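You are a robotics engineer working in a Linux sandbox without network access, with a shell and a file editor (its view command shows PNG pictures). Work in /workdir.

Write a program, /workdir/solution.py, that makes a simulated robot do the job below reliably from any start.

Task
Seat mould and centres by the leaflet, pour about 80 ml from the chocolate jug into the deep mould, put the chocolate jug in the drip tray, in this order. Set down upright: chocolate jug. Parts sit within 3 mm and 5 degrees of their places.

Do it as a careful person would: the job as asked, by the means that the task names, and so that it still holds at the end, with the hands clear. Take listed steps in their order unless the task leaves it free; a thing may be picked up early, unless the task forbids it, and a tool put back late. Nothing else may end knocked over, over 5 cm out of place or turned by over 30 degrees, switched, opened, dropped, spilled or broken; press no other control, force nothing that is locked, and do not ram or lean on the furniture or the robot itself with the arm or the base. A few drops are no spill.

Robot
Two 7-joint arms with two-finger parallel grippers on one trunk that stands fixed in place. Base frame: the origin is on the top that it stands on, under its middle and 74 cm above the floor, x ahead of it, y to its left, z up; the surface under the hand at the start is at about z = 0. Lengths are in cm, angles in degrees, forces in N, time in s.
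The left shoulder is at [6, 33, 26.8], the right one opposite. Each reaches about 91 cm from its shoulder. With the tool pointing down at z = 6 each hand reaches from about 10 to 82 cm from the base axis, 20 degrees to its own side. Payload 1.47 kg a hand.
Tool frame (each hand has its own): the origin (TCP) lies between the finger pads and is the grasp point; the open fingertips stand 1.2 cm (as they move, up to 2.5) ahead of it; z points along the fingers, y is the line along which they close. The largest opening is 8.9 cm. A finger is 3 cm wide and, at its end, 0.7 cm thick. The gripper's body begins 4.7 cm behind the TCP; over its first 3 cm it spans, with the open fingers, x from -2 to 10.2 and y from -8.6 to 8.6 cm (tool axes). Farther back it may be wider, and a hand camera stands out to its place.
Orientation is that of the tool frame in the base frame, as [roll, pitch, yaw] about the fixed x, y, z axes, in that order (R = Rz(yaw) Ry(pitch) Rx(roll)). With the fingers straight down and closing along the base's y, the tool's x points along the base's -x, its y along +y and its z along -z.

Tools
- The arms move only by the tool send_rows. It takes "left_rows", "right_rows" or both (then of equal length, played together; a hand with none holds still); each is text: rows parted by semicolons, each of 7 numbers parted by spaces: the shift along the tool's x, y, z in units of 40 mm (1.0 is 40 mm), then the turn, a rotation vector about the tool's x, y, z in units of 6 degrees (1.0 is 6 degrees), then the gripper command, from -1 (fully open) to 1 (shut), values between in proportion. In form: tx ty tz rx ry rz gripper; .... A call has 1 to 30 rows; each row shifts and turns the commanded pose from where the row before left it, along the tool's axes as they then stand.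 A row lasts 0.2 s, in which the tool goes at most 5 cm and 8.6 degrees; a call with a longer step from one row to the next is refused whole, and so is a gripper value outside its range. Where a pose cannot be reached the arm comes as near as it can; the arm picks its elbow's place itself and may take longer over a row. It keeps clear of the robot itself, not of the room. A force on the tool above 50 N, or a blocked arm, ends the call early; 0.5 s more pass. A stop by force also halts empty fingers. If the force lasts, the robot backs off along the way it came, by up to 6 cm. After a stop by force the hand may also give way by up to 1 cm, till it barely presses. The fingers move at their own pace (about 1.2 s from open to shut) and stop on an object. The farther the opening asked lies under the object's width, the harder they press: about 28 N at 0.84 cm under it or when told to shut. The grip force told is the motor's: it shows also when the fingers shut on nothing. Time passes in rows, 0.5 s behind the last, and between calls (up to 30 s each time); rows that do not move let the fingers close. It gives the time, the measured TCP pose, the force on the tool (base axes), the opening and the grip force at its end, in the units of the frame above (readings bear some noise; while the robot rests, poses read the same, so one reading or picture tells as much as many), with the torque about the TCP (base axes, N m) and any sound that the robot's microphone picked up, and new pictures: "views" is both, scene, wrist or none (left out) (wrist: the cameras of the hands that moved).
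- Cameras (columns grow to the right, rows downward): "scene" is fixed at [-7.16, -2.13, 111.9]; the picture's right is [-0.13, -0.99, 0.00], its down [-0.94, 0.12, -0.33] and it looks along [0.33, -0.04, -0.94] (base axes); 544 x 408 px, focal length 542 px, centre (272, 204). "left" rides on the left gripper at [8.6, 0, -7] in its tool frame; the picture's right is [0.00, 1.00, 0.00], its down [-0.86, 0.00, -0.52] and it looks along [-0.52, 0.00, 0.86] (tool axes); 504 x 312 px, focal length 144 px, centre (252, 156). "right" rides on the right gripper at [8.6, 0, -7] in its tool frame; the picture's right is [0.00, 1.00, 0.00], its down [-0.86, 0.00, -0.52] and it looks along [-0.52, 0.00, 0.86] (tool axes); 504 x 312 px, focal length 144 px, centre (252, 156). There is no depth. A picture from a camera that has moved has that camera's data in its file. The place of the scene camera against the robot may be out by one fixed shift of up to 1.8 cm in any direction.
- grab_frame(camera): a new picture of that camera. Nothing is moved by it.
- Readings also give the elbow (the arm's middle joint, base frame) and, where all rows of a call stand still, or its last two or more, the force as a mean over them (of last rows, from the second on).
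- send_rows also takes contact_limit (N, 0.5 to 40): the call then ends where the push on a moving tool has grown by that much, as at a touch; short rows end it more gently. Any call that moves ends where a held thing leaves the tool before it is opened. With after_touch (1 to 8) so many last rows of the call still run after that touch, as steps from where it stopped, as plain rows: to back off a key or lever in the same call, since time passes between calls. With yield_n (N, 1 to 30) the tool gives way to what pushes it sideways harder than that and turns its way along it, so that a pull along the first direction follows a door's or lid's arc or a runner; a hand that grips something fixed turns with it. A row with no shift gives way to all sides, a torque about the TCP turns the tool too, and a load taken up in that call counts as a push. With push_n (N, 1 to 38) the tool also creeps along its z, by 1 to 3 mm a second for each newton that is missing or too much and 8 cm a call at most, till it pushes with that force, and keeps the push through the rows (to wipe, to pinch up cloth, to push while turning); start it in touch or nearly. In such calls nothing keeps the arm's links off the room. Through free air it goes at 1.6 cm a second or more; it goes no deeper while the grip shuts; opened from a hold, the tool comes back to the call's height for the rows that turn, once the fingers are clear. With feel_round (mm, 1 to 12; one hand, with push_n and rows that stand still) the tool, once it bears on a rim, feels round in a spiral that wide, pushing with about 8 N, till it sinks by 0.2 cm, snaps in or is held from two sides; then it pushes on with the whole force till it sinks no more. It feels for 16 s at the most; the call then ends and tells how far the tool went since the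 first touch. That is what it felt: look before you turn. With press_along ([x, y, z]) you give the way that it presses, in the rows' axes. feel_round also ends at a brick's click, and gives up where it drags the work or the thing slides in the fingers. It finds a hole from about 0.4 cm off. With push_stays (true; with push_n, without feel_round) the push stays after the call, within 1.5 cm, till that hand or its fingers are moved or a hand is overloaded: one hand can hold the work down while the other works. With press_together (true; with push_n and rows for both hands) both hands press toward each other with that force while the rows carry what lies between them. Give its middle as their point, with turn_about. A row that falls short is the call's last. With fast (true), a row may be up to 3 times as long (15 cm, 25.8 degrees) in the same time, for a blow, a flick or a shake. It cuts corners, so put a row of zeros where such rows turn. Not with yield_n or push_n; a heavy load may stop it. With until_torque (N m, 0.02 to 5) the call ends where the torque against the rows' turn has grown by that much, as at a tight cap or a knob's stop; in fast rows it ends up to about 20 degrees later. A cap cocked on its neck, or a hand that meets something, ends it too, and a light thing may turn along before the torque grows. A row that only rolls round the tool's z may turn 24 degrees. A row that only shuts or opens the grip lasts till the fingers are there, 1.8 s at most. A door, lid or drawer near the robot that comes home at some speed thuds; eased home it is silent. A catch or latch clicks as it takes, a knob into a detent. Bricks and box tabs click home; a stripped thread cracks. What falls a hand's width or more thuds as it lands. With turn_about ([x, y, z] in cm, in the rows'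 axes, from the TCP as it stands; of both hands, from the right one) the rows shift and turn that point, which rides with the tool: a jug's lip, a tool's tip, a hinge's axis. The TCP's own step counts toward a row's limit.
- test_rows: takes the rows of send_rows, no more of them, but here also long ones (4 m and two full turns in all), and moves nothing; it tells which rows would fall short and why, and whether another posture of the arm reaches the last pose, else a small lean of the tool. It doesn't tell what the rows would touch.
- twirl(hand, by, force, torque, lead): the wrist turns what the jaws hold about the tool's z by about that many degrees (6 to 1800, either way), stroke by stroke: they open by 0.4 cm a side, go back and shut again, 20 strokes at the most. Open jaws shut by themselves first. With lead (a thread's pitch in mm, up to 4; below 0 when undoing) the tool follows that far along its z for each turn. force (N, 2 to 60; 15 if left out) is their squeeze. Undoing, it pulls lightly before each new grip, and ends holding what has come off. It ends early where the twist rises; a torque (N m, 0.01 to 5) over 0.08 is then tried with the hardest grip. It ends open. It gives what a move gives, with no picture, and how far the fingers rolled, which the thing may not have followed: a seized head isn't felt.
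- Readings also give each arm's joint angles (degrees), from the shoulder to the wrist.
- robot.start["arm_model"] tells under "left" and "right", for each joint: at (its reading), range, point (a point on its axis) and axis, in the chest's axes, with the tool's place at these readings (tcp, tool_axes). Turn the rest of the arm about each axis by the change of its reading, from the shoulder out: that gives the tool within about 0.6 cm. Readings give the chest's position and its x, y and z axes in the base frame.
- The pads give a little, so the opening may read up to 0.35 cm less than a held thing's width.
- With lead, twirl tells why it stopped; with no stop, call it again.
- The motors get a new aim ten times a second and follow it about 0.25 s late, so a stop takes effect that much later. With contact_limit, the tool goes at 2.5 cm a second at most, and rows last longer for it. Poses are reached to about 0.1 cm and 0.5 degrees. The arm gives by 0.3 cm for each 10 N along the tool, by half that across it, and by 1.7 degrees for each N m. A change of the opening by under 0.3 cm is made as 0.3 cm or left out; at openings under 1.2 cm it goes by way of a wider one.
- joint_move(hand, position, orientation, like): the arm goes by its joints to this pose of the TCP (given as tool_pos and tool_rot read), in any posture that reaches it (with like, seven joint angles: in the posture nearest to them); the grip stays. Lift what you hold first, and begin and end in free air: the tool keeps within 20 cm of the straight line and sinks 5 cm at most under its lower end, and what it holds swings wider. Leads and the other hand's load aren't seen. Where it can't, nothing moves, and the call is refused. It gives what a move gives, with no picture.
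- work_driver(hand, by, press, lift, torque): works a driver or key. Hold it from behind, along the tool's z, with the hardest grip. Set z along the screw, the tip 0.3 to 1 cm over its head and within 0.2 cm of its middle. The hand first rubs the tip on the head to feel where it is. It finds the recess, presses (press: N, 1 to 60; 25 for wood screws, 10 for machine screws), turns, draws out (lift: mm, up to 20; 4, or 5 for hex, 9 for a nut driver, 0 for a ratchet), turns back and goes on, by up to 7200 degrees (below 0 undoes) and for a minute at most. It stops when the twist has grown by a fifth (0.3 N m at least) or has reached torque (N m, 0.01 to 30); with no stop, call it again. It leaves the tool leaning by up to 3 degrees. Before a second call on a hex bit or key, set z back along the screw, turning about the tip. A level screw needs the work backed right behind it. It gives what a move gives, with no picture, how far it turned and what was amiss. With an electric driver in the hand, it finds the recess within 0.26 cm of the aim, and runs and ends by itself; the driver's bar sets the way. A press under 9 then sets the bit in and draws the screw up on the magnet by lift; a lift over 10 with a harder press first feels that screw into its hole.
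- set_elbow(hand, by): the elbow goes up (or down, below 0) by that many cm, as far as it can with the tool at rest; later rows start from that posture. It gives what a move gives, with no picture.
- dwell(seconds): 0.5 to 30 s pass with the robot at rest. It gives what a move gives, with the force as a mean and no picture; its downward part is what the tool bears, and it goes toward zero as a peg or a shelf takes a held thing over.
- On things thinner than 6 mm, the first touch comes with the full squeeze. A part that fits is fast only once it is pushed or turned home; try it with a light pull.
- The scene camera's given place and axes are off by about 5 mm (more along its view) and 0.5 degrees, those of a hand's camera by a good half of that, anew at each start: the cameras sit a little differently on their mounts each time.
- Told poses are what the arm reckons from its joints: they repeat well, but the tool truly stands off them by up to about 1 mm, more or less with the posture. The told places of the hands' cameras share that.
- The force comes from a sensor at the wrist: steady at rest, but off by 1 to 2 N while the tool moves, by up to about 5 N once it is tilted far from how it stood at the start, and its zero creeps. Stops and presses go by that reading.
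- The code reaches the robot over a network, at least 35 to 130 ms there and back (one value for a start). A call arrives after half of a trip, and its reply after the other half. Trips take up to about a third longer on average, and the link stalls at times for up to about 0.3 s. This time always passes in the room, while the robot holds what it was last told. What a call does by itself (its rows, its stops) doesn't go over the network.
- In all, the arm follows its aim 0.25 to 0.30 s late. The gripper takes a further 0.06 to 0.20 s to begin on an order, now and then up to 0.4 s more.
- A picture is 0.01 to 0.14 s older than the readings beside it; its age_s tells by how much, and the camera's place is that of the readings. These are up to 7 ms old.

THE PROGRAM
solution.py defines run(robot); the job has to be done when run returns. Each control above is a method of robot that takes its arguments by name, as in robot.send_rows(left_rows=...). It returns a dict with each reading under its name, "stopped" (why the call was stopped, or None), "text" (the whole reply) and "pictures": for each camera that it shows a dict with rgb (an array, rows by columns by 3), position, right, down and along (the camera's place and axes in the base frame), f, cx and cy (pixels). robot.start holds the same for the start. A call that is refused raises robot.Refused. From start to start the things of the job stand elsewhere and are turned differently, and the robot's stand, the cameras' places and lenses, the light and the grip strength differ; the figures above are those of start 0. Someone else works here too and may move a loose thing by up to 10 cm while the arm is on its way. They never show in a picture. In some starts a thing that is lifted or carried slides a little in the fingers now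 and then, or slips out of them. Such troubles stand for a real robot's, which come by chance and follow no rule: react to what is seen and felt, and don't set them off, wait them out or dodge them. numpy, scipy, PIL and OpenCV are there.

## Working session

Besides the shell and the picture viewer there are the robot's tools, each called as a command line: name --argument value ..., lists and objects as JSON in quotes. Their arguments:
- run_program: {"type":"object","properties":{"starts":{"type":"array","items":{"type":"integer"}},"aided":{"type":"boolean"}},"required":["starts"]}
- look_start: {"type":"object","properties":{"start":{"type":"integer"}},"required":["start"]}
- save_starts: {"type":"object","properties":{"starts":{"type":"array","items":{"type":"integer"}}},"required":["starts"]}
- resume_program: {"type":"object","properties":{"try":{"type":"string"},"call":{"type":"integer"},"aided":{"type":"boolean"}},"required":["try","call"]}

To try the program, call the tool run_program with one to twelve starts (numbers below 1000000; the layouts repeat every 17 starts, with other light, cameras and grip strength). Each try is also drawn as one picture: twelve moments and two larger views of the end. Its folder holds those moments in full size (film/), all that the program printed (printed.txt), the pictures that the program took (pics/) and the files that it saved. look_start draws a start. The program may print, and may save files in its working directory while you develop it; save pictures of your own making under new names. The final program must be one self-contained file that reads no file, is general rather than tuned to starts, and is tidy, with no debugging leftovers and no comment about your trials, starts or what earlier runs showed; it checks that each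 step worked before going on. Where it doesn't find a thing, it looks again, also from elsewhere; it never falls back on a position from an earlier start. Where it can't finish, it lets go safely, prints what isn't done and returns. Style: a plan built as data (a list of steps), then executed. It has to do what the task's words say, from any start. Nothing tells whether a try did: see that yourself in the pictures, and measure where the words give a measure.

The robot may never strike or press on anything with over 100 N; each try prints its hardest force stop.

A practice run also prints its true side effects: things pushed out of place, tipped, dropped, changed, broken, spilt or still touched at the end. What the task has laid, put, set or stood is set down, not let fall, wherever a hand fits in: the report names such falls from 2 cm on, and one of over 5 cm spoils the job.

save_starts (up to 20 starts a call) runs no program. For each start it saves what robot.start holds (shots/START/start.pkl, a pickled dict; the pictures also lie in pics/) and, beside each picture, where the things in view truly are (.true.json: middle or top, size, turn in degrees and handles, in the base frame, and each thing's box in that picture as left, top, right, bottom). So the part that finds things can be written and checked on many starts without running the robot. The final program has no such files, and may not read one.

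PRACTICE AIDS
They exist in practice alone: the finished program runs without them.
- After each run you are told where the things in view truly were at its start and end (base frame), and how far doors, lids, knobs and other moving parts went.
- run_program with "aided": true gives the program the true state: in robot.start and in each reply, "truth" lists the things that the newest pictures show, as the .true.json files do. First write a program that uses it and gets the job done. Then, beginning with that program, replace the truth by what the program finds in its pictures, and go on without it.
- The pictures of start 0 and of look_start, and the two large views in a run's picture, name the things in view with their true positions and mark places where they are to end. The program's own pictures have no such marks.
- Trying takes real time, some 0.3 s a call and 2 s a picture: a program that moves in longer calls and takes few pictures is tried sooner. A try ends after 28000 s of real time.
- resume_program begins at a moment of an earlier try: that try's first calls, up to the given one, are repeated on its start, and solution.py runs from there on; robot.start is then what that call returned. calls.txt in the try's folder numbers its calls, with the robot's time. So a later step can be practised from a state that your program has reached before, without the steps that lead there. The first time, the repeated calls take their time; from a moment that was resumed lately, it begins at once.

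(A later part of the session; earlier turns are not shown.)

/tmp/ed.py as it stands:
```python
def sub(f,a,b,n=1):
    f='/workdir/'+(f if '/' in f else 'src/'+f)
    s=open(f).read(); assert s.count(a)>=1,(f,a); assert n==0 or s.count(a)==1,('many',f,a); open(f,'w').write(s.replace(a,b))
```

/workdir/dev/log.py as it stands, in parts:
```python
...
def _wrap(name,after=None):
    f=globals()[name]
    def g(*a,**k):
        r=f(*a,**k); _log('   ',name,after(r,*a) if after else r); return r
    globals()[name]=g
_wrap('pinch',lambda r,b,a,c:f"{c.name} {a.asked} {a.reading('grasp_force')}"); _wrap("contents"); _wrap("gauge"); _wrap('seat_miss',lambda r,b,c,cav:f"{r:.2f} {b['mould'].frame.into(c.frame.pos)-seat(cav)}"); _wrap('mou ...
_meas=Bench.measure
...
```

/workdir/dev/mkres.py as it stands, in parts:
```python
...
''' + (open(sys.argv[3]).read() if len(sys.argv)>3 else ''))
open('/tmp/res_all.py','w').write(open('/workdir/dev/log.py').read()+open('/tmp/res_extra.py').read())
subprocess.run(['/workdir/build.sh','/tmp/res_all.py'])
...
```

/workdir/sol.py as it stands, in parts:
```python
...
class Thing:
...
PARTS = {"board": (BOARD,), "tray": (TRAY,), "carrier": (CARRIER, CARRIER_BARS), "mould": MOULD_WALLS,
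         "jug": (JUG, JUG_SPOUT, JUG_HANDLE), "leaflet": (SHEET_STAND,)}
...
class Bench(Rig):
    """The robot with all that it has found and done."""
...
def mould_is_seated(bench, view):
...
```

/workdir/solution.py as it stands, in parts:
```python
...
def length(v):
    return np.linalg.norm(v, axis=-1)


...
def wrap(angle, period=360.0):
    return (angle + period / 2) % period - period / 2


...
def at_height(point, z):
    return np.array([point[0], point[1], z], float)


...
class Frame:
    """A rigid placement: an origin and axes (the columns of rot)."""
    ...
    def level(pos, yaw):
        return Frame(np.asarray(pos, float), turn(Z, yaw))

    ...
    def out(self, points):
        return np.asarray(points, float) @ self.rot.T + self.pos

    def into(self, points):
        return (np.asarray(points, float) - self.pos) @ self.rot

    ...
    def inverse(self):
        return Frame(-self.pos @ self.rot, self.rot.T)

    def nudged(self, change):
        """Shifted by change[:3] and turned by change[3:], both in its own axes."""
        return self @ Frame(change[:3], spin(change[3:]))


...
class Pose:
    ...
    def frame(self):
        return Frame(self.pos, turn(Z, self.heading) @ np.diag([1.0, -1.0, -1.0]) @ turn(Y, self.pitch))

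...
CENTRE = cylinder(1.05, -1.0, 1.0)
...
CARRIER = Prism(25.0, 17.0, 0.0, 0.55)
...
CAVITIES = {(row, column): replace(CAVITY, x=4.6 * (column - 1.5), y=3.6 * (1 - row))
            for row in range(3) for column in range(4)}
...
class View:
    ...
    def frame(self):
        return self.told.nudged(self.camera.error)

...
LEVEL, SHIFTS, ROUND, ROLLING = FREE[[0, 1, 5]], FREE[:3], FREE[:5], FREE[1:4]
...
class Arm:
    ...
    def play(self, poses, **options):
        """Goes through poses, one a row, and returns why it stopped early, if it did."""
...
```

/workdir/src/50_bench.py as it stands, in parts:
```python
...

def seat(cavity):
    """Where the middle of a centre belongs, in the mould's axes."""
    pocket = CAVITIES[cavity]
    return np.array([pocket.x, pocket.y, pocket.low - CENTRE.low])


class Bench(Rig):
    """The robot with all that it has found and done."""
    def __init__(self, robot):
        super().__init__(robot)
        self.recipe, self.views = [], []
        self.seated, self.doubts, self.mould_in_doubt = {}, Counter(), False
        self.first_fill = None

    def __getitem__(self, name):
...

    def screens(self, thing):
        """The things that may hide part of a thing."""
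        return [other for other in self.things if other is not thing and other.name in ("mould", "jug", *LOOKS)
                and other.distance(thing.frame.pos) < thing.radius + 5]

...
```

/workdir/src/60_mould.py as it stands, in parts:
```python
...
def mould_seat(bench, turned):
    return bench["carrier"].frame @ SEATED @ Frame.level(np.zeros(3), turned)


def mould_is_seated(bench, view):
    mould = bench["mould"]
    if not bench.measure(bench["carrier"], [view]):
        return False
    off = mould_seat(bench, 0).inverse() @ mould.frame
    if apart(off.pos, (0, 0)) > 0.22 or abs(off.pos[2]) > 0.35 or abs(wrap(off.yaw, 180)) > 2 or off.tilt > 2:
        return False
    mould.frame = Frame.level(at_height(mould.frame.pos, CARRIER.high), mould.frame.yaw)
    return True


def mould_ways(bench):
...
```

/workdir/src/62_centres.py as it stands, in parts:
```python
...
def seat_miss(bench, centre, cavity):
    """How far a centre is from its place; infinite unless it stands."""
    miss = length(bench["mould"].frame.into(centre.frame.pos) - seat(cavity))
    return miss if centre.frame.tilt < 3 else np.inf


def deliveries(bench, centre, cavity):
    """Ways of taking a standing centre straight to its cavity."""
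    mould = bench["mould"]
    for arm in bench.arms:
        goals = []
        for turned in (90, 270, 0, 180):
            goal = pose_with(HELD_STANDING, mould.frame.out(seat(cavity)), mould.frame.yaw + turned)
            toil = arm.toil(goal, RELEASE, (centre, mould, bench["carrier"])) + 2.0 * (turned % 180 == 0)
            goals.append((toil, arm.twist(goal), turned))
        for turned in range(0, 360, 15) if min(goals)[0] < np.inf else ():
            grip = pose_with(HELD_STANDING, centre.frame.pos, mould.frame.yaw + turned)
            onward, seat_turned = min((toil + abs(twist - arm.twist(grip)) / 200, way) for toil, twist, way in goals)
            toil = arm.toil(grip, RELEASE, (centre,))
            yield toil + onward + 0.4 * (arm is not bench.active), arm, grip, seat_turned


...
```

View /tmp/m.png

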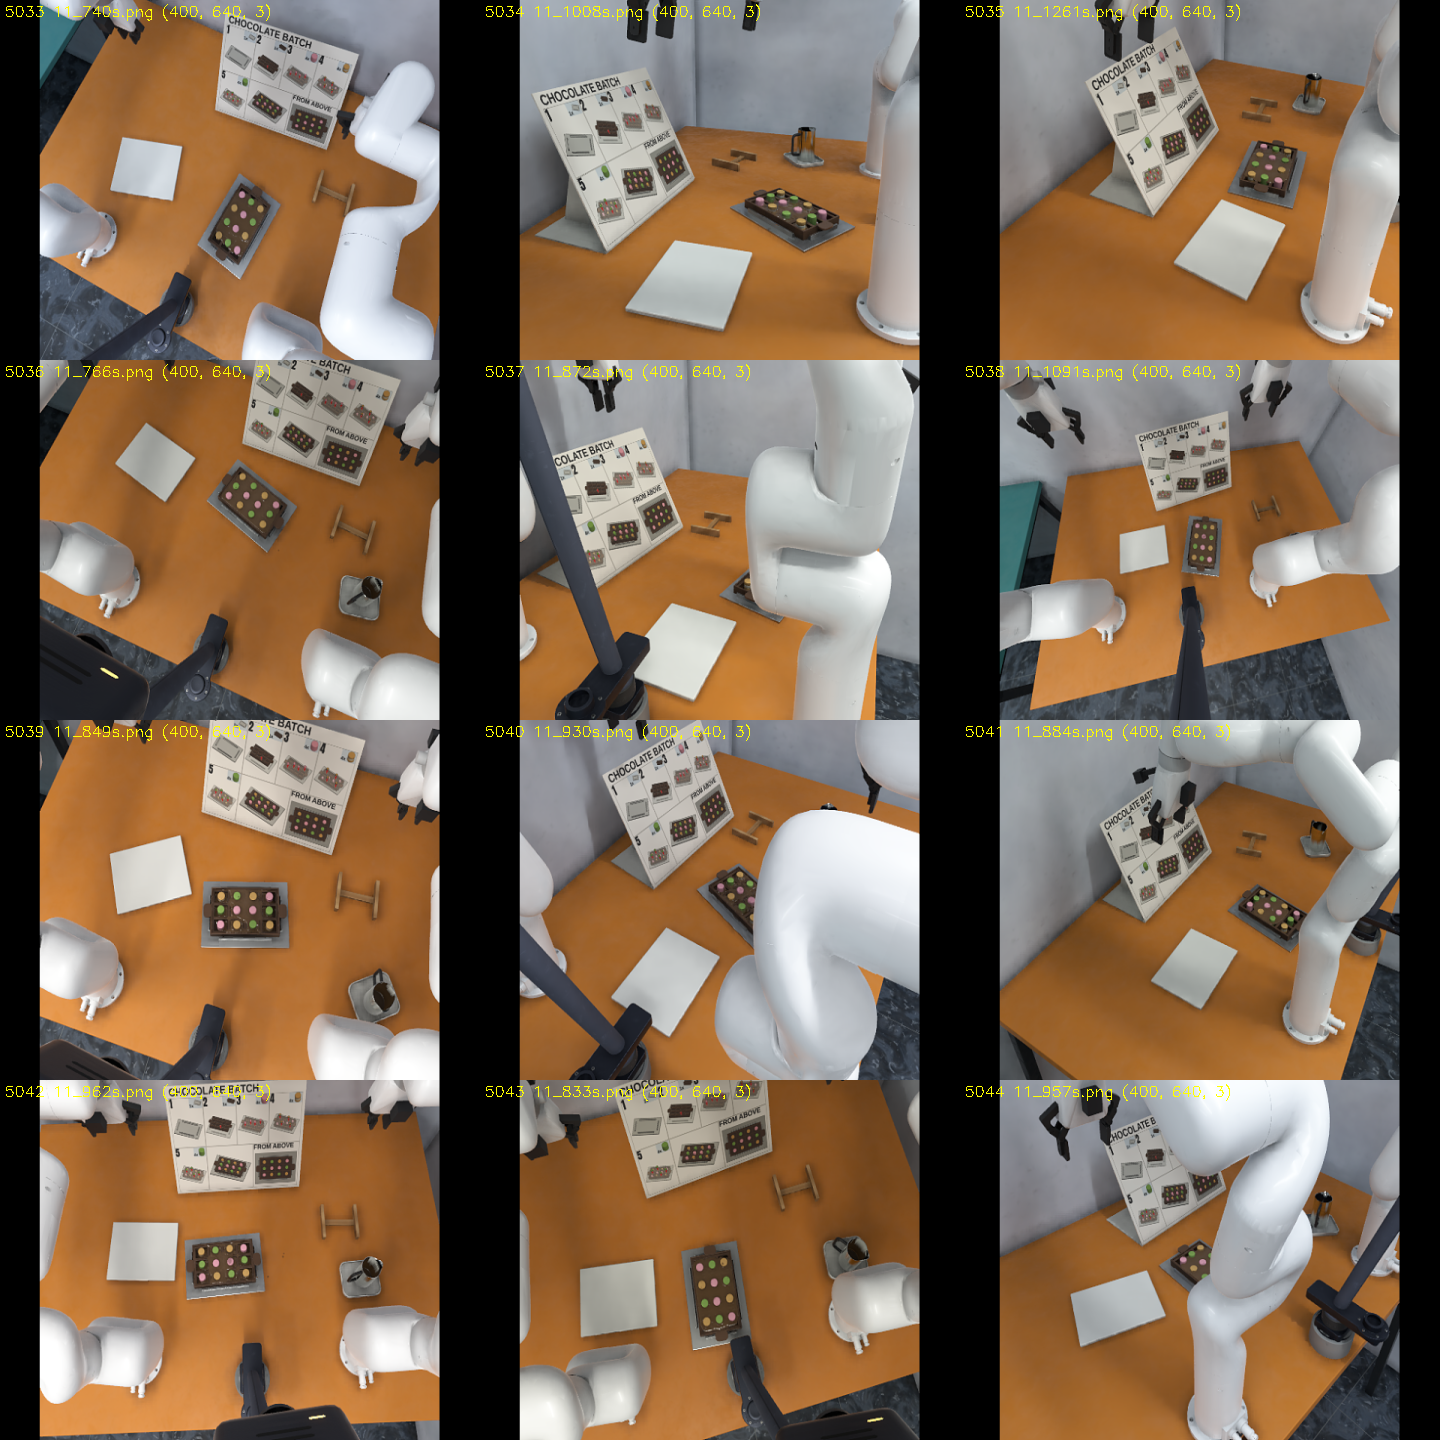

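```bash
cd /workdir && ./py - <<'E'
from ed import sub
sub('50_bench.py','''

def seat(cavity):
    """Where the middle of a centre belongs, in the mould's axes."""
    pocket = CAVITIES[cavity]
    return np.array([pocket.x, pocket.y, pocket.low - CENTRE.low])
''','')
sub('50_bench.py','''        self.first_fill = None
''','''        self.play = np.zeros(6)  # the shift and turn that would put the seated mould in the carrier's very middle
        self.first_fill = None
''')
sub('50_bench.py','''    def screens(self, thing):''','''    def seat(self, cavity):
        """Where the middle of a centre belongs: in its cavity, making up for half of the mould's play."""
        pocket = CAVITIES[cavity]
        return self["mould"].frame.nudged(self.play / 2).out([pocket.x, pocket.y, pocket.low - CENTRE.low])

    def screens(self, thing):''')
sub('60_mould.py','''    mould.frame = Frame.level(at_height(mould.frame.pos, CARRIER.high), mould.frame.yaw)
    return True''','''    mould.frame = Frame.level(at_height(mould.frame.pos, CARRIER.high), mould.frame.yaw)
    middle = mould.frame.inverse() @ mould_seat(bench, 0)
    bench.play = np.array([*middle.pos[:2], wrap(middle.yaw, 180)]) @ LEVEL
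    return True''')
sub('62_centres.py','''    miss = length(bench["mould"].frame.into(centre.frame.pos) - seat(cavity))
    return miss if centre.frame.tilt < 3 else np.inf''','''    return length(centre.frame.pos - bench.seat(cavity)) if centre.frame.tilt < 3 else np.inf''')
import re
p='/workdir/src/62_centres.py'; s=open(p).read(); s=s.replace('mould.frame.out(seat(cavity))','bench.seat(cavity)'); open(p,'w').write(s)
p='/workdir/dev/log.py'; s=open(p).read(); s=s.replace("b['mould'].frame.into(c.frame.pos)-seat(cav)","(c.frame.pos-b.seat(cav))@b['mould'].frame.rot").replace("_wrap('mould_is_seated')","_wrap('mould_is_seated',lambda r,b,v:f'{r} {b.play}')"); open(p,'w').write(s)
E
./build.sh && diff final_063.py solution.py; python3 -m pyflakes solution.py 2>/dev/null; grep -n "\.play\b\|def play" solution.py
```

```text
1473,1478d1472
< def seat(cavity):
<     """Where the middle of a centre belongs, in the mould's axes."""
<     pocket = CAVITIES[cavity]
<     return np.array([pocket.x, pocket.y, pocket.low - CENTRE.low])
< 
< 
1485a1480
>         self.play = np.zeros(6)  # the shift and turn that would put the seated mould in the carrier's very middle
1494a1490,1494
>     def seat(self, cavity):
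>         """Where the middle of a centre belongs: in its cavity, making up for half of the mould's play."""
>         pocket = CAVITIES[cavity]
>         return self["mould"].frame.nudged(self.play / 2).out([pocket.x, pocket.y, pocket.low - CENTRE.low])
> 
1894a1895,1896
>     middle = mould.frame.inverse() @ mould_seat(bench, 0)
>     bench.play = np.array([*middle.pos[:2], wrap(middle.yaw, 180)]) @ LEVEL
1959,1960c1961
<     miss = length(bench["mould"].frame.into(centre.frame.pos) - seat(cavity))
<     return miss if centre.frame.tilt < 3 else np.inf
---
>     return length(centre.frame.pos - bench.seat(cavity)) if centre.frame.tilt < 3 else np.inf
1969c1970
<             goal = pose_with(HELD_STANDING, mould.frame.out(seat(cavity)), mould.frame.yaw + turned)
---
>             goal = pose_with(HELD_STANDING, bench.seat(cavity), mould.frame.yaw + turned)
2024c2025
<         return pose_with(arm.hold.pos, mould.frame.out(seat(cavity)), mould.frame.yaw + turned)
---
>         return pose_with(arm.hold.pos, bench.seat(cavity), mould.frame.yaw + turned)
2037c2038
<     centre.frame = Frame.level(at_height(centre.frame.pos, mould.frame.out(seat(cavity))[2]), 0)
---
>     centre.frame = Frame.level(at_height(centre.frame.pos, bench.seat(cavity)[2]), 0)
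2119c2120
<         centre.frame = Frame.level(mould.frame.out(seat(cavity)), 0)
---
>         centre.frame = Frame.level(bench.seat(cavity), 0)
1137:    def play(self, poses, **options):
1157:        self.confirm(poses[-1], self.play(poses))
1164:            self.confirm(stretch[-1], self.play(stretch, contact_limit=5.0))
1178:        if self.play(poses, contact_limit=limit):
1480:        self.play = np.zeros(6)  # the shift and turn that would put the seated mould in the carrier's very middle
1493:        return self["mould"].frame.nudged(self.play / 2).out([pocket.x, pocket.y, pocket.low - CENTRE.low])
1896:    bench.play = np.array([*middle.pos[:2], wrap(middle.yaw, 180)]) @ LEVEL
```

```bash
cd /workdir && sed -i 's/self\.play = np.zeros(6)  # the shift and turn that would put the seated mould in the carrier.s very middle/self.mould_play = np.zeros(6)  # the shift and turn that would centre the seated mould on the carrier/; s/nudged(self\.play \/ 2)/nudged(self.mould_play \/ 2)/' src/50_bench.py && sed -i 's/bench\.play = /bench.mould_play = /' src/60_mould.py && sed -i 's/{b\.play}/{b.mould_play}/' dev/log.py && ./build.sh && awk 'length>120' solution.py; grep -n "mould_play" solution.py; ./py - <<'E'
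from sol import *
b=Bench.__new__(Bench); b.mould_play=np.zeros(6)
b.things=[Thing('carrier',Frame.level([30,5,0],20),PARTS['carrier']),Thing('mould',Frame.level([30.1,4.94,0.62],200.4),PARTS['mould'])]
b.measure=lambda *a:True
print(mould_is_seated(b,None),b.mould_play.round(3))
for cav in ((0,0),(2,3)):
    p=CAVITIES[cav]; loc=np.array([p.x,p.y,p.low+1])
    print(b.seat(cav).round(3),b['mould'].frame.out(loc).round(3),mould_seat(b,180).out(loc).round(3))
E
cp solution.py final_064.py; md5sum solution.py
```

```text
1480:        self.mould_play = np.zeros(6)  # the shift and turn that would centre the seated mould on the carrier
1493:        return self["mould"].frame.nudged(self.mould_play / 2).out([pocket.x, pocket.y, pocket.low - CENTRE.low])
1896:    bench.mould_play = np.array([*middle.pos[:2], wrap(middle.yaw, 180)]) @ LEVEL
True [ 0.073 -0.091  0.     0.     0.    -0.4  ]
[37.769  3.974  1.9  ] [37.822  3.971  1.9  ] [37.715  3.977  1.9  ]
[22.331  5.966  1.9  ] [22.378  5.909  1.9  ] [22.285  6.023  1.9  ]
88175c08d98e278a07cf63ae9316e2ae  solution.py
```

run_program --starts '[5045,5046,5047,5048,5049,5050,5051,5052,5053,5054,5055,5057]' --aided false

```text
start 5045: the program ran to its end; ended at 816 s after 532 calls; force stops 0; side effects: none; picture: runs/064_start5045/film.png
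truly, at the start (base frame, cm): steel carrier middle [41.1, 8.5, 0.7], turned -88.0 degrees; deep mould middle [49.2, -21.6, 3.0], turned -68.0 degrees; marshmallow centre middle [28.8, 45.9, 1.8], turned -111.0 degrees; biscuit centre middle [33.7, 44.0, 1.8], turned -111.0 degrees; marzipan centre middle [54.0, 43.9, 1.0], turned -159.0 degrees; biscuit centre middle [31.7, 39.2, 1.8], turned -111.0 degrees; marzipan centre middle [39.8, 37.0, 1.8], turned 86.0 degrees; marshmallow centre middle [26.9, 41.1, 1.8], turned -111.0 degrees; marshmallow centre middle [23.4, 35.4, 1.8], turned 117.0 degrees; marzipan centre middle [46.7, 32.5, 1.0], turned 76.0 degrees; biscuit centre middle [34.6, 35.9, 1.8], turned -74.0 degrees; marzipan centre middle [53.6, 13.4, 1.0], turned 24.0 degrees; biscuit centre middle [27.5, 30.4, 1.8], turned 109.0 degrees; marshmallow centre middle [23.1, 31.4, 1.8], turned -111.0 degrees; chocolate jug middle [17.3, -15.8, 4.3], turned -144.0 degrees; drip tray top [30.1, -36.5, 0.4], turned -79.0 degrees
truly, at the end (base frame, cm): steel carrier middle [41.1, 8.5, 0.7], turned -88.0 degrees; deep mould middle [41.1, 8.4, 1.5], turned -88.0 degrees; marshmallow centre middle [45.1, 1.7, 1.9], turned 173.0 degrees; biscuit centre middle [44.5, 15.6, 1.9], turned -155.0 degrees; marzipan centre middle [44.6, 10.9, 1.9], turned 156.0 degrees; biscuit centre middle [44.8, 6.4, 1.9], turned -156.0 degrees; marzipan centre middle [40.9, 15.4, 1.9], turned 54.0 degrees; marshmallow centre middle [41.1, 10.8, 1.9], turned -141.0 degrees; marshmallow centre middle [41.1, 6.2, 1.9], turned 85.0 degrees; marzipan centre middle [41.3, 1.6, 1.9], turned 30.0 degrees; biscuit centre middle [37.5, 10.6, 1.9], turned -120.0 degrees; marzipan centre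 middle [37.7, 6.1, 1.9], turned 9.0 degrees; biscuit centre middle [37.8, 1.5, 1.9], turned 79.0 degrees; marshmallow centre middle [37.4, 15.1, 1.9], turned -127.0 degrees; chocolate jug middle [29.4, -36.1, 4.7], turned 140.0 degrees; drip tray top [30.1, -36.5, 0.4], turned -79.0 degrees
About 83 of 97 ml are poured.
All done.

start 5046: the program ran to its end; ended at 964 s after 609 calls; force stops 0; side effects: none; picture: runs/064_start5046/film.png
truly, at the start (base frame, cm): steel carrier middle [26.2, -2.4, 0.7], turned 7.0 degrees; deep mould middle [46.1, -28.0, 3.0], turned -99.0 degrees; marshmallow centre middle [38.5, 44.1, 1.0], turned 86.0 degrees; biscuit centre middle [32.2, 36.5, 1.8], turned 81.0 degrees; marzipan centre middle [52.0, 34.0, 1.0], turned 97.0 degrees; biscuit centre middle [34.0, 31.5, 1.8], turned -22.0 degrees; marzipan centre middle [37.2, 29.3, 1.8], turned -89.0 degrees; marshmallow centre middle [23.4, 37.5, 1.0], turned -116.0 degrees; marshmallow centre middle [22.5, 29.2, 1.8], turned 38.0 degrees; marzipan centre middle [47.8, 29.4, 1.0], turned -137.0 degrees; biscuit centre middle [30.7, 23.6, 1.8], turned 42.0 degrees; marzipan centre middle [30.1, 14.8, 1.8], turned 80.0 degrees; biscuit centre middle [23.6, 20.3, 1.8], turned -95.0 degrees; marshmallow centre middle [15.5, 22.9, 1.0], turned 59.0 degrees; chocolate jug middle [24.9, -23.4, 4.3], turned 47.0 degrees; drip tray top [21.5, -42.2, 0.4], turned -62.0 degrees
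truly, at the end (base frame, cm): steel carrier middle [26.2, -2.4, 0.7], turned 7.0 degrees; deep mould middle [26.2, -2.3, 1.5], turned 7.0 degrees; marshmallow centre middle [32.6, 2.1, 1.9], turned 11.0 degrees; biscuit centre middle [19.0, 0.5, 1.9], turned 6.0 degrees; marzipan centre middle [23.6, 1.0, 1.9], turned 26.0 degrees; biscuit centre middle [28.1, 1.5, 1.9], turned -53.0 degrees; marzipan centre middle [33.1, -1.5, 1.9], turned -109.0 degrees; marshmallow centre middle [23.9, -2.6, 1.9], turned 106.0 degrees; marzipan centre middle [19.5, -3.1, 1.9], turned 163.0 degrees; biscuit centre middle [24.3, -6.2, 1.9], turned 27.0 degrees; marzipan centre middle [28.9, -5.6, 1.9], turned 66.0 degrees; biscuit centre middle [33.4, -5.1, 1.9], turned -125.0 degrees; marshmallow centre middle [19.9, -6.7, 1.9], turned -157.0 degrees; chocolate jug middle [22.1, -41.6, 4.7], turned 42.0 degrees; drip tray top [21.5, -42.2, 0.4], turned -62.0 degrees; mould rest middle [46.1, -28.0, 1.0], turned -99.0 degrees
seat a marzipan centre in row 3, place 3: the left arm was stopped: stopped in row 6 (left hand): the held thing left the tool; the commanded pose is now the measured one
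seat a marzipan centre in row 3, place 3: the marzipan centre is not to be seen where it was
About 83 of 97 ml are poured.
All done.

start 5047: the program ran to its end; ended at 790 s after 509 calls; force stops 0; side effects: none; picture: runs/064_start5047/film.png
truly, at the start (base frame, cm): steel carrier middle [21.8, -6.8, 0.7], turned -161.0 degrees; deep mould middle [45.1, -33.0, 3.0], turned -90.0 degrees; marshmallow centre middle [45.2, 36.2, 1.0], turned -173.0 degrees; biscuit centre middle [34.8, 43.1, 1.0], turned -174.0 degrees; marzipan centre middle [54.2, 30.4, 1.8], turned 8.0 degrees; biscuit centre middle [48.2, 24.3, 1.8], turned 103.0 degrees; marzipan centre middle [55.3, 22.5, 1.8], turned 150.0 degrees; marshmallow centre middle [16.5, 30.2, 1.0], turned 26.0 degrees; marshmallow centre middle [25.3, 12.3, 1.0], turned -15.0 degrees; marzipan centre middle [54.5, 18.4, 1.8], turned 108.0 degrees; biscuit centre middle [49.6, 20.2, 1.8], turned -147.0 degrees; marzipan centre middle [53.6, 11.1, 1.8], turned 57.0 degrees; biscuit centre middle [33.7, 11.2, 1.0], turned -146.0 degrees; marshmallow centre middle [23.7, 19.1, 1.0], turned -70.0 degrees; chocolate jug middle [31.3, -25.5, 4.3], turned 106.0 degrees; drip tray top [23.2, -42.2, 0.4], turned -103.0 degrees
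truly, at the end (base frame, cm): steel carrier middle [21.8, -6.8, 0.7], turned -161.0 degrees; deep mould middle [21.9, -6.7, 1.5], turned 19.0 degrees; marshmallow centre middle [27.3, -1.2, 1.9], turned 128.0 degrees; marzipan centre middle [15.3, -8.9, 1.9], turned 87.0 degrees; marshmallow centre middle [16.5, -12.3, 1.9], turned -45.0 degrees; marzipan centre middle [28.4, -4.6, 1.9], turned 62.0 degrees; biscuit centre middle [20.9, -10.8, 1.9], turned 154.0 degrees; marzipan centre middle [25.3, -9.5, 1.9], turned 42.0 degrees; biscuit centre middle [29.6, -8.1, 1.9], turned -161.0 degrees; chocolate jug middle [23.1, -41.4, 4.7], turned 103.0 degrees; drip tray top [23.2, -42.2, 0.4], turned -103.0 degrees; mould rest middle [45.2, -33.0, 1.0], turned -90.0 degrees; white board middle [46.9, 21.1, 0.4], turned -93.0 degrees; leaflet middle [66.3, -13.4, 13.3], turned -89.0 degrees
seat a marshmallow centre in row 2, place 2: the marshmallow centre is no longer where it was
seat a marshmallow centre in row 2, place 2: the marshmallow centre is not to be seen where it was
About 75 of 94 ml are poured.
All done.

start 5048: the program ran to its end; ended at 1045 s after 677 calls; force stops 0; side effects: none; picture: runs/064_start5048/film.png
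truly, at the start (base frame, cm): steel carrier middle [28.1, -4.0, 0.7], turned 4.0 degrees; deep mould middle [41.4, -31.9, 3.0], turned -86.0 degrees; marshmallow centre middle [26.3, 43.4, 1.0], turned -171.0 degrees; biscuit centre middle [30.5, 38.3, 1.8], turned -83.0 degrees; marzipan centre middle [36.8, 44.7, 1.0], turned -168.0 degrees; biscuit centre middle [31.1, 33.1, 1.8], turned -83.0 degrees; marzipan centre middle [44.7, 25.9, 1.0], turned 6.0 degrees; marshmallow centre middle [23.1, 29.4, 1.8], turned -100.0 degrees; marshmallow centre middle [28.5, 24.8, 1.8], turned 109.0 degrees; marzipan centre middle [49.5, 24.8, 1.0], turned -153.0 degrees; biscuit centre middle [31.7, 27.9, 1.8], turned -83.0 degrees; marzipan centre middle [40.5, 8.8, 1.0], turned 99.0 degrees; biscuit centre middle [44.4, 3.1, 1.0], turned -147.0 degrees; marshmallow centre middle [33.4, 10.0, 1.0], turned -96.0 degrees; chocolate jug middle [21.5, -23.4, 4.3], turned 59.0 degrees; drip tray top [23.5, -38.7, 0.4], turned -61.0 degrees
truly, at the end (base frame, cm): steel carrier middle [28.1, -4.0, 0.7], turned 4.0 degrees; deep mould middle [28.1, -4.0, 1.5], turned 4.0 degrees; marshmallow centre middle [34.7, 0.1, 1.9], turned 15.0 degrees; biscuit centre middle [21.0, -0.9, 1.9], turned -160.0 degrees; marzipan centre middle [25.5, -0.7, 1.9], turned -47.0 degrees; biscuit centre middle [30.1, -0.4, 1.9], turned -98.0 degrees; marzipan centre middle [34.9, -3.5, 1.9], turned -39.0 degrees; marshmallow centre middle [25.9, -4.2, 1.9], turned -113.0 degrees; marshmallow centre middle [30.4, -3.8, 1.9], turned 94.0 degrees; marzipan centre middle [21.3, -4.6, 1.9], turned 146.0 degrees; biscuit centre middle [26.2, -7.7, 1.9], turned -98.0 degrees; marzipan centre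 middle [30.6, -7.4, 1.9], turned 69.0 degrees; biscuit centre middle [35.3, -7.1, 1.9], turned -163.0 degrees; marshmallow centre middle [21.5, -8.2, 1.9], turned -125.0 degrees; chocolate jug middle [24.0, -38.1, 4.7], turned 44.0 degrees; drip tray top [23.5, -38.7, 0.4], turned -61.0 degrees
pour 80 ml into the mould: the jug has slid in the hand
pour 80 ml into the mould: the jug has slid in the hand
stand the jug in the drip tray: the jug has slid in the hand
stand the jug in the drip tray: the jug has slid in the hand
About 74 of 97 ml are poured.
All done.

start 5049: the program ran to its end; ended at 868 s after 564 calls; force stops 0; side effects: none; picture: runs/064_start5049/film.png
truly, at the start (base frame, cm): steel carrier middle [20.7, -8.2, 0.7], turned 9.0 degrees; deep mould middle [46.6, -37.2, 3.0], turned -82.0 degrees; marshmallow centre middle [24.6, 34.8, 1.0], turned -32.0 degrees; biscuit centre middle [42.3, 38.3, 1.3], turned -122.0 degrees; marzipan centre middle [49.6, 38.5, 1.0], turned 179.0 degrees; biscuit centre middle [43.8, 28.7, 1.8], turned 21.0 degrees; marzipan centre middle [52.6, 26.8, 1.8], turned 75.0 degrees; marshmallow centre middle [35.1, 28.6, 1.0], turned -89.0 degrees; marshmallow centre middle [23.2, 10.4, 1.0], turned -125.0 degrees; marzipan centre middle [49.8, 22.5, 1.8], turned 76.0 degrees; biscuit centre middle [42.9, 23.7, 1.8], turned 46.0 degrees; marzipan centre middle [40.9, 2.8, 1.0], turned 42.0 degrees; biscuit centre middle [50.2, 9.4, 1.0], turned 78.0 degrees; marshmallow centre middle [18.5, 11.2, 1.0], turned -159.0 degrees; chocolate jug middle [26.2, -27.4, 4.3], turned -128.0 degrees; drip tray top [26.7, -43.1, 0.4], turned -73.0 degrees
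truly, at the end (base frame, cm): steel carrier middle [20.7, -8.2, 0.7], turned 9.0 degrees; deep mould middle [20.8, -8.1, 1.5], turned 9.0 degrees; marshmallow centre middle [27.0, -3.5, 1.9], turned -48.0 degrees; marzipan centre middle [17.9, -4.9, 1.9], turned -7.0 degrees; biscuit centre middle [22.5, -4.2, 1.9], turned -39.0 degrees; marzipan centre middle [14.0, -9.2, 1.9], turned -1.0 degrees; marshmallow centre middle [18.5, -8.5, 1.9], turned 153.0 degrees; marshmallow centre middle [14.5, -12.7, 1.9], turned -156.0 degrees; marzipan centre middle [27.4, -7.1, 1.9], turned 30.0 degrees; biscuit centre middle [19.0, -12.0, 1.9], turned -15.0 degrees; marzipan centre middle [23.6, -11.3, 1.9], turned 11.0 degrees; biscuit centre middle [28.0, -10.6, 1.9], turned 40.0 degrees; marshmallow centre middle [23.0, -7.7, 1.9], turned -174.0 degrees; chocolate jug middle [26.6, -42.3, 4.7], turned 105.0 degrees; drip tray top [26.7, -43.2, 0.4], turned -73.0 degrees; mould rest middle [46.6, -37.2, 1.0], turned -82.0 degrees
seat a biscuit centre in row 1, place 1: the biscuit centre is not where it should be between the fingers
seat a biscuit centre in row 1, place 1: the biscuit centre is not to be seen where it was
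About 85 of 98 ml are poured.
All done.

start 5050: the program ran to its end; ended at 760 s after 487 calls; force stops 0; side effects: none; picture: runs/064_start5050/film.png
truly, at the start (base frame, cm): steel carrier middle [27.9, -8.6, 0.7], turned 170.0 degrees; deep mould middle [48.8, -34.0, 3.0], turned -89.0 degrees; marshmallow centre middle [22.6, 33.9, 1.8], turned -74.0 degrees; biscuit centre middle [27.6, 35.3, 1.8], turned -74.0 degrees; marzipan centre middle [34.6, 43.0, 1.0], turned 10.0 degrees; biscuit centre middle [32.7, 31.0, 1.8], turned -95.0 degrees; marzipan centre middle [60.2, 20.2, 1.0], turned 32.0 degrees; marshmallow centre middle [24.1, 28.9, 1.8], turned -74.0 degrees; marshmallow centre middle [25.5, 23.9, 1.8], turned -74.0 degrees; marzipan centre middle [36.7, 27.7, 1.8], turned 47.0 degrees; biscuit centre middle [31.2, 21.6, 1.8], turned 42.0 degrees; marzipan centre middle [46.3, -1.0, 1.0], turned -177.0 degrees; biscuit centre middle [42.7, 10.5, 1.0], turned 117.0 degrees; marshmallow centre middle [26.2, 16.0, 1.8], turned 142.0 degrees; chocolate jug middle [35.2, -27.1, 4.3], turned -128.0 degrees; drip tray top [27.5, -47.9, 0.4], turned -114.0 degrees
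truly, at the end (base frame, cm): steel carrier middle [27.9, -8.6, 0.7], turned 170.0 degrees; deep mould middle [27.8, -8.6, 1.5], turned -10.0 degrees; marshmallow centre middle [35.3, -6.2, 1.9], turned -119.0 degrees; biscuit centre middle [21.6, -3.9, 1.9], turned -89.0 degrees; marzipan centre middle [26.1, -4.7, 1.9], turned -72.0 degrees; biscuit centre middle [30.8, -5.4, 1.9], turned -110.0 degrees; marzipan centre middle [21.1, -7.5, 1.9], turned -150.0 degrees; marshmallow centre middle [25.6, -8.3, 1.9], turned -89.0 degrees; marshmallow centre middle [30.2, -9.0, 1.9], turned -103.0 degrees; marzipan centre middle [34.5, -9.8, 1.9], turned 3.0 degrees; biscuit centre middle [24.9, -11.8, 1.9], turned 28.0 degrees; marzipan centre middle [29.5, -12.6, 1.9], turned -176.0 degrees; biscuit centre middle [34.0, -13.2, 1.9], turned 103.0 degrees; marshmallow centre middle [20.4, -11.0, 1.9], turned 128.0 degrees; chocolate jug middle [26.6, -44.1, 4.7], turned 106.0 degrees; drip tray top [27.5, -48.0, 0.4], turned -114.0 degrees
About 80 of 98 ml are poured.
All done.

start 5051: the program ran to its end; ended at 1041 s after 694 calls; force stops 0; side effects: none; picture: runs/064_start5051/film.png
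truly, at the start (base frame, cm): steel carrier middle [27.9, 4.9, 0.7], turned 144.0 degrees; deep mould middle [50.8, -27.2, 3.0], turned -107.0 degrees; marshmallow centre middle [29.2, 44.5, 1.0], turned 80.0 degrees; biscuit centre middle [40.4, 42.3, 1.8], turned -88.0 degrees; marzipan centre middle [48.3, 45.6, 1.8], turned 91.0 degrees; biscuit centre middle [40.5, 37.1, 1.8], turned -88.0 degrees; marzipan centre middle [54.4, 42.8, 1.0], turned 17.0 degrees; marshmallow centre middle [29.6, 35.8, 1.0], turned 91.0 degrees; marshmallow centre middle [34.6, 30.2, 1.8], turned 37.0 degrees; marzipan centre middle [51.7, 30.6, 1.0], turned -95.0 degrees; biscuit centre middle [40.7, 31.9, 1.8], turned -88.0 degrees; marzipan centre middle [50.8, 9.7, 1.0], turned -22.0 degrees; biscuit centre middle [43.1, 24.6, 1.8], turned 169.0 degrees; marshmallow centre middle [35.2, 24.2, 1.8], turned -171.0 degrees; chocolate jug middle [21.4, -17.0, 4.3], turned 179.0 degrees; drip tray top [29.9, -35.8, 0.4], turned -54.0 degrees
truly, at the end (base frame, cm): steel carrier middle [27.9, 4.9, 0.7], turned 144.0 degrees; deep mould middle [28.0, 4.9, 1.5], turned -35.0 degrees; marshmallow centre middle [35.7, 3.7, 1.9], turned -24.0 degrees; biscuit centre middle [24.5, 11.8, 1.9], turned -163.0 degrees; marzipan centre middle [22.4, 8.9, 1.9], turned 16.0 degrees; biscuit centre middle [31.9, 6.3, 1.9], turned -149.0 degrees; marzipan centre middle [28.2, 9.0, 1.9], turned -43.0 degrees; marshmallow centre middle [26.2, 6.2, 1.9], turned -23.0 degrees; marshmallow centre middle [29.8, 3.4, 1.9], turned 23.0 degrees; marzipan centre middle [33.5, 0.8, 1.9], turned 164.0 degrees; biscuit centre middle [24.1, 3.2, 1.9], turned -150.0 degrees; marzipan centre middle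 [27.7, 0.6, 1.9], turned -50.0 degrees; biscuit centre middle [31.5, -2.1, 1.9], turned 131.0 degrees; marshmallow centre middle [20.2, 5.9, 1.9], turned -172.0 degrees; chocolate jug middle [30.0, -35.0, 4.7], turned 80.0 degrees; drip tray top [29.9, -35.7, 0.4], turned -54.0 degrees
seat a marzipan centre in row 2, place 1: the left arm was stopped: stopped in row 9 (left hand): the held thing left the tool; the commanded pose is now the measured one
seat a marzipan centre in row 2, place 1: the marzipan centre is not to be seen where it was
stand the jug in the drip tray: the jug has slid in the hand
stand the jug in the drip tray: the jug has slid in the hand
About 82 of 96 ml are poured.
All done.

start 5052: the program ran to its end; ended at 1116 s after 687 calls; force stops 0; side effects: none; picture: runs/064_start5052/film.png
truly, at the start (base frame, cm): steel carrier middle [29.5, -1.2, 0.7], turned 95.0 degrees; deep mould middle [42.9, -31.8, 3.0], turned -84.0 degrees; marshmallow centre middle [22.4, 43.6, 1.0], turned -81.0 degrees; biscuit centre middle [29.3, 48.5, 1.0], turned -31.0 degrees; marzipan centre middle [58.1, 39.6, 1.0], turned 114.0 degrees; biscuit centre middle [26.7, 33.9, 1.8], turned 52.0 degrees; marzipan centre middle [36.0, 27.3, 1.8], turned -127.0 degrees; marshmallow centre middle [19.2, 30.2, 1.0], turned 86.0 degrees; marshmallow centre middle [18.2, 24.3, 1.0], turned 85.0 degrees; marzipan centre middle [36.3, 23.2, 1.8], turned -49.0 degrees; biscuit centre middle [31.1, 22.9, 1.8], turned 176.0 degrees; marzipan centre middle [42.3, 23.9, 1.0], turned -27.0 degrees; biscuit centre middle [28.0, 16.4, 1.8], turned 167.0 degrees; marshmallow centre middle [18.5, 19.2, 1.0], turned 85.0 degrees; chocolate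 jug middle [22.5, -25.3, 4.3], turned 140.0 degrees; drip tray top [28.4, -43.7, 0.4], turned -91.0 degrees
truly, at the end (base frame, cm): steel carrier middle [29.5, -1.2, 0.7], turned 95.0 degrees; deep mould middle [29.5, -1.3, 1.5], turned -85.0 degrees; marshmallow centre middle [33.7, -7.8, 1.9], turned -162.0 degrees; biscuit centre middle [32.6, 5.9, 1.9], turned -106.0 degrees; marzipan centre middle [32.9, 1.3, 1.9], turned 56.0 degrees; biscuit centre middle [33.3, -3.3, 1.9], turned 22.0 degrees; marzipan centre middle [29.0, 5.5, 1.9], turned -126.0 degrees; marshmallow centre middle [29.2, 1.0, 1.9], turned 90.0 degrees; marshmallow centre middle [29.7, -3.6, 1.9], turned 159.0 degrees; marzipan centre middle [26.2, -3.8, 1.9], turned -64.0 degrees; biscuit centre middle [25.7, 0.7, 1.9], turned 160.0 degrees; marzipan centre middle [30.1, -8.0, 1.9], turned -72.0 degrees; biscuit centre middle [26.7, -8.5, 1.9], turned 152.0 degrees; marshmallow centre middle [25.3, 5.2, 1.9], turned -36.0 degrees; chocolate jug middle [28.1, -43.0, 4.7], turned 107.0 degrees; drip tray top [28.4, -43.7, 0.4], turned -91.0 degrees
pour 80 ml into the mould: the jug has slid in the hand
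About 77 of 95 ml are poured.
All done.

start 5053: the program ran to its end; ended at 710 s after 472 calls; force stops 0; side effects: none; picture: runs/064_start5053/film.png
truly, at the start (base frame, cm): steel carrier middle [41.8, 2.7, 0.7], turned -107.0 degrees; deep mould middle [45.9, -30.5, 3.0], turned -94.0 degrees; marshmallow centre middle [28.8, 44.8, 1.0], turned 87.0 degrees; biscuit centre middle [44.5, 46.0, 1.8], turned -103.0 degrees; marzipan centre middle [52.4, 43.8, 1.8], turned -108.0 degrees; biscuit centre middle [43.7, 39.4, 1.8], turned -38.0 degrees; marzipan centre middle [48.4, 39.8, 1.8], turned -103.0 degrees; marshmallow centre middle [21.4, 30.6, 1.0], turned 128.0 degrees; marshmallow centre middle [31.2, 37.4, 1.0], turned -96.0 degrees; marzipan centre middle [45.7, 34.0, 1.8], turned -31.0 degrees; biscuit centre middle [42.2, 35.9, 1.8], turned -103.0 degrees; marzipan centre middle [46.0, 29.6, 1.8], turned -103.0 degrees; biscuit centre middle [41.0, 30.8, 1.8], turned -103.0 degrees; marshmallow centre middle [25.5, 7.8, 1.0], turned -126.0 degrees; chocolate jug middle [22.1, -20.4, 4.3], turned 140.0 degrees; drip tray top [28.5, -36.9, 0.4], turned -82.0 degrees
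truly, at the end (base frame, cm): steel carrier middle [41.8, 2.7, 0.7], turned -107.0 degrees; deep mould middle [41.9, 2.8, 1.5], turned -107.0 degrees; marshmallow centre middle [43.2, -4.8, 1.9], turned 11.0 degrees; biscuit centre middle [47.3, 8.1, 1.9], turned -148.0 degrees; marzipan centre middle [46.1, 3.8, 1.9], turned -152.0 degrees; biscuit centre middle [44.5, -0.5, 1.9], turned -83.0 degrees; marzipan centre middle [44.0, 9.2, 1.9], turned -148.0 degrees; marshmallow centre middle [41.3, 0.6, 1.9], turned 98.0 degrees; marshmallow centre middle [42.6, 4.9, 1.9], turned 136.0 degrees; marzipan centre middle [39.9, -3.8, 1.9], turned -75.0 degrees; biscuit centre middle [39.0, 5.9, 1.9], turned -119.0 degrees; marzipan centre middle [37.8, 1.6, 1.9], turned -147.0 degrees; biscuit centre middle [36.4, -2.8, 1.9], turned -147.0 degrees; marshmallow centre middle [40.4, 10.5, 1.9], turned -144.0 degrees; chocolate jug middle [27.8, -36.4, 4.7], turned 138.0 degrees; drip tray top [28.5, -36.9, 0.4], turned -82.0 degrees
About 82 of 94 ml are poured.
All done.

start 5054: the program ran to its end; ended at 716 s after 461 calls; force stops 0; side effects: none; picture: runs/064_start5054/film.png
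truly, at the start (base frame, cm): steel carrier middle [48.0, -14.9, 0.7], turned -15.0 degrees; deep mould middle [71.7, 12.5, 3.0], turned -1.0 degrees; marshmallow centre middle [11.2, 12.2, 1.0], turned -32.0 degrees; biscuit centre middle [19.0, 12.5, 1.0], turned -99.0 degrees; marzipan centre middle [1.0, 9.1, 1.0], turned 63.0 degrees; biscuit centre middle [16.9, -2.0, 1.8], turned -2.0 degrees; marzipan centre middle [19.6, 3.6, 1.8], turned 24.0 degrees; marshmallow centre middle [16.7, -7.2, 1.8], turned -2.0 degrees; marshmallow centre middle [23.3, -9.6, 1.8], turned -55.0 degrees; marzipan centre middle [31.8, 9.6, 1.0], turned -4.0 degrees; biscuit centre middle [22.1, -2.1, 1.8], turned -2.0 degrees; marzipan centre middle [26.1, 4.6, 1.8], turned 164.0 degrees; biscuit centre middle [26.6, -4.6, 1.8], turned -106.0 degrees; marshmallow centre middle [28.1, -10.7, 1.8], turned 136.0 degrees; chocolate jug middle [67.4, -2.4, 4.3], turned -94.0 degrees; drip tray top [87.8, -7.9, 0.4], turned 17.0 degrees
truly, at the end (base frame, cm): steel carrier middle [48.0, -14.9, 0.7], turned -15.0 degrees; deep mould middle [48.1, -14.8, 1.5], turned -15.0 degrees; marshmallow centre middle [40.6, -16.5, 1.9], turned -92.0 degrees; biscuit centre middle [53.8, -19.9, 1.9], turned -157.0 degrees; marzipan centre middle [49.4, -18.9, 1.9], turned 33.0 degrees; biscuit centre middle [45.0, -17.7, 1.9], turned 14.0 degrees; marzipan centre middle [54.8, -16.5, 1.9], turned -22.0 degrees; marshmallow centre middle [50.4, -15.5, 1.9], turned -64.0 degrees; marshmallow centre middle [45.9, -14.3, 1.9], turned -40.0 degrees; marzipan centre middle [46.9, -10.8, 1.9], turned -32.0 degrees; biscuit centre middle [51.2, -11.9, 1.9], turned 12.0 degrees; marzipan centre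 middle [41.5, -13.0, 1.9], turned 133.0 degrees; biscuit centre middle [42.3, -9.6, 1.9], turned -91.0 degrees; marshmallow centre middle [55.6, -13.0, 1.9], turned 121.0 degrees; chocolate jug middle [87.1, -8.1, 4.7], turned -163.0 degrees; drip tray top [87.8, -7.9, 0.4], turned 17.0 degrees
seat a marshmallow centre in row 2, place 3: the marshmallow centre is no longer where it was
seat a marshmallow centre in row 2, place 3: the marshmallow centre is not to be seen where it was
About 76 of 99 ml are poured.
All done.

start 5055: the program ran to its end; ended at 1021 s after 626 calls; force stops 0; side effects: none; picture: runs/064_start5055/film.png
truly, at the start (base frame, cm): steel carrier middle [25.6, -9.4, 0.7], turned 163.0 degrees; deep mould middle [36.3, -44.3, 3.0], turned -88.0 degrees; marshmallow centre middle [26.8, 25.8, 1.8], turned -58.0 degrees; biscuit centre middle [32.1, 34.5, 1.0], turned 60.0 degrees; marzipan centre middle [25.7, 39.5, 1.0], turned 83.0 degrees; biscuit centre middle [28.6, 21.2, 1.8], turned -89.0 degrees; marzipan centre middle [47.8, 24.0, 1.0], turned 90.0 degrees; marshmallow centre middle [9.3, 10.9, 1.0], turned -101.0 degrees; marshmallow centre middle [23.5, 15.9, 1.8], turned -89.0 degrees; marzipan centre middle [49.1, 18.1, 1.0], turned 99.0 degrees; biscuit centre middle [31.7, 16.1, 1.8], turned 133.0 degrees; marzipan centre middle [37.1, 5.3, 1.0], turned 8.0 degrees; biscuit centre middle [31.6, 8.6, 1.8], turned 119.0 degrees; marshmallow centre middle [18.3, 8.7, 1.0], turned 94.0 degrees; chocolate jug middle [22.0, -28.6, 4.3], turned 154.0 degrees; drip tray top [15.8, -50.5, 0.4], turned -63.0 degrees
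truly, at the end (base frame, cm): steel carrier middle [25.6, -9.4, 0.7], turned 163.0 degrees; deep mould middle [25.6, -9.4, 1.5], turned -17.0 degrees; marshmallow centre middle [33.2, -8.0, 1.9], turned -82.0 degrees; biscuit centre middle [20.0, -4.0, 1.9], turned -14.0 degrees; marzipan centre middle [24.4, -5.3, 1.9], turned 17.0 degrees; biscuit centre middle [28.8, -6.7, 1.9], turned -105.0 degrees; marzipan centre middle [19.0, -7.4, 1.9], turned 30.0 degrees; marshmallow centre middle [17.9, -10.9, 1.9], turned -116.0 degrees; marshmallow centre middle [27.8, -10.0, 1.9], turned -119.0 degrees; marzipan centre middle [32.0, -11.3, 1.9], turned 99.0 degrees; biscuit centre middle [22.4, -12.1, 1.9], turned 103.0 degrees; marzipan centre middle [26.6, -13.4, 1.9], turned -106.0 degrees; biscuit centre middle [31.1, -14.8, 1.9], turned 104.0 degrees; marshmallow centre middle [23.4, -8.7, 1.9], turned 125.0 degrees; chocolate jug middle [15.8, -51.3, 4.7], turned -91.0 degrees; drip tray top [15.8, -50.5, 0.4], turned -63.0 degrees
seat a marshmallow centre in row 1, place 4: the marshmallow centre is no longer where it was
seat a marshmallow centre in row 1, place 4: the marshmallow centre is not to be seen where it was
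About 74 of 97 ml are poured.
All done.

start 5057: the program ran to its end; ended at 788 s after 501 calls; force stops 0; side effects: none; picture: runs/064_start5057/film.png
truly, at the start (base frame, cm): steel carrier middle [50.8, -1.1, 0.7], turned -110.0 degrees; deep mould middle [79.9, 11.4, 3.0], turned -5.0 degrees; marshmallow centre middle [8.8, -3.0, 1.3], turned -146.0 degrees; biscuit centre middle [7.2, 13.6, 1.0], turned 143.0 degrees; marzipan centre middle [13.0, 17.8, 1.0], turned 89.0 degrees; biscuit centre middle [17.1, 4.4, 1.8], turned -28.0 degrees; marzipan centre middle [24.2, 25.0, 1.0], turned 109.0 degrees; marshmallow centre middle [17.5, -12.7, 1.0], turned 77.0 degrees; marshmallow centre middle [23.6, -0.2, 1.8], turned 0.0 degrees; marzipan centre middle [21.4, 17.2, 1.0], turned -101.0 degrees; biscuit centre middle [21.0, 4.7, 1.8], turned -86.0 degrees; marzipan centre middle [28.9, 7.8, 1.8], turned 46.0 degrees; biscuit centre middle [33.8, 9.9, 1.0], turned 33.0 degrees; marshmallow centre middle [29.1, -10.7, 1.0], turned 99.0 degrees; chocolate jug middle [70.6, -6.1, 4.3], turned 108.0 degrees; drip tray top [90.9, -11.1, 0.4], turned 29.0 degrees
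truly, at the end (base frame, cm): steel carrier middle [50.8, -1.1, 0.7], turned -110.0 degrees; deep mould middle [50.8, -1.1, 1.5], turned -110.0 degrees; marshmallow centre middle [51.7, -8.8, 1.9], turned 163.0 degrees; biscuit centre middle [56.6, 4.0, 1.9], turned -168.0 degrees; marzipan centre middle [55.0, -0.3, 1.9], turned 47.0 degrees; biscuit centre middle [53.4, -4.5, 1.9], turned -73.0 degrees; marzipan centre middle [53.2, 5.2, 1.9], turned 80.0 degrees; marshmallow centre middle [51.6, 1.1, 1.9], turned 122.0 degrees; marshmallow centre middle [50.0, -3.2, 1.9], turned 31.0 degrees; marzipan centre middle [48.5, -7.6, 1.9], turned -147.0 degrees; biscuit centre middle [48.2, 2.3, 1.9], turned -118.0 degrees; marzipan centre middle [46.6, -2.1, 1.9], turned 15.0 degrees; biscuit centre middle [45.1, -6.4, 1.9], turned 18.0 degrees; marshmallow centre middle [49.8, 6.6, 1.9], turned 129.0 degrees; chocolate jug middle [90.0, -11.9, 4.7], turned -17.0 degrees; leaflet middle [62.9, 32.0, 13.3], turned -6.0 degrees
About 77 of 96 ml are poured.
All done.
```

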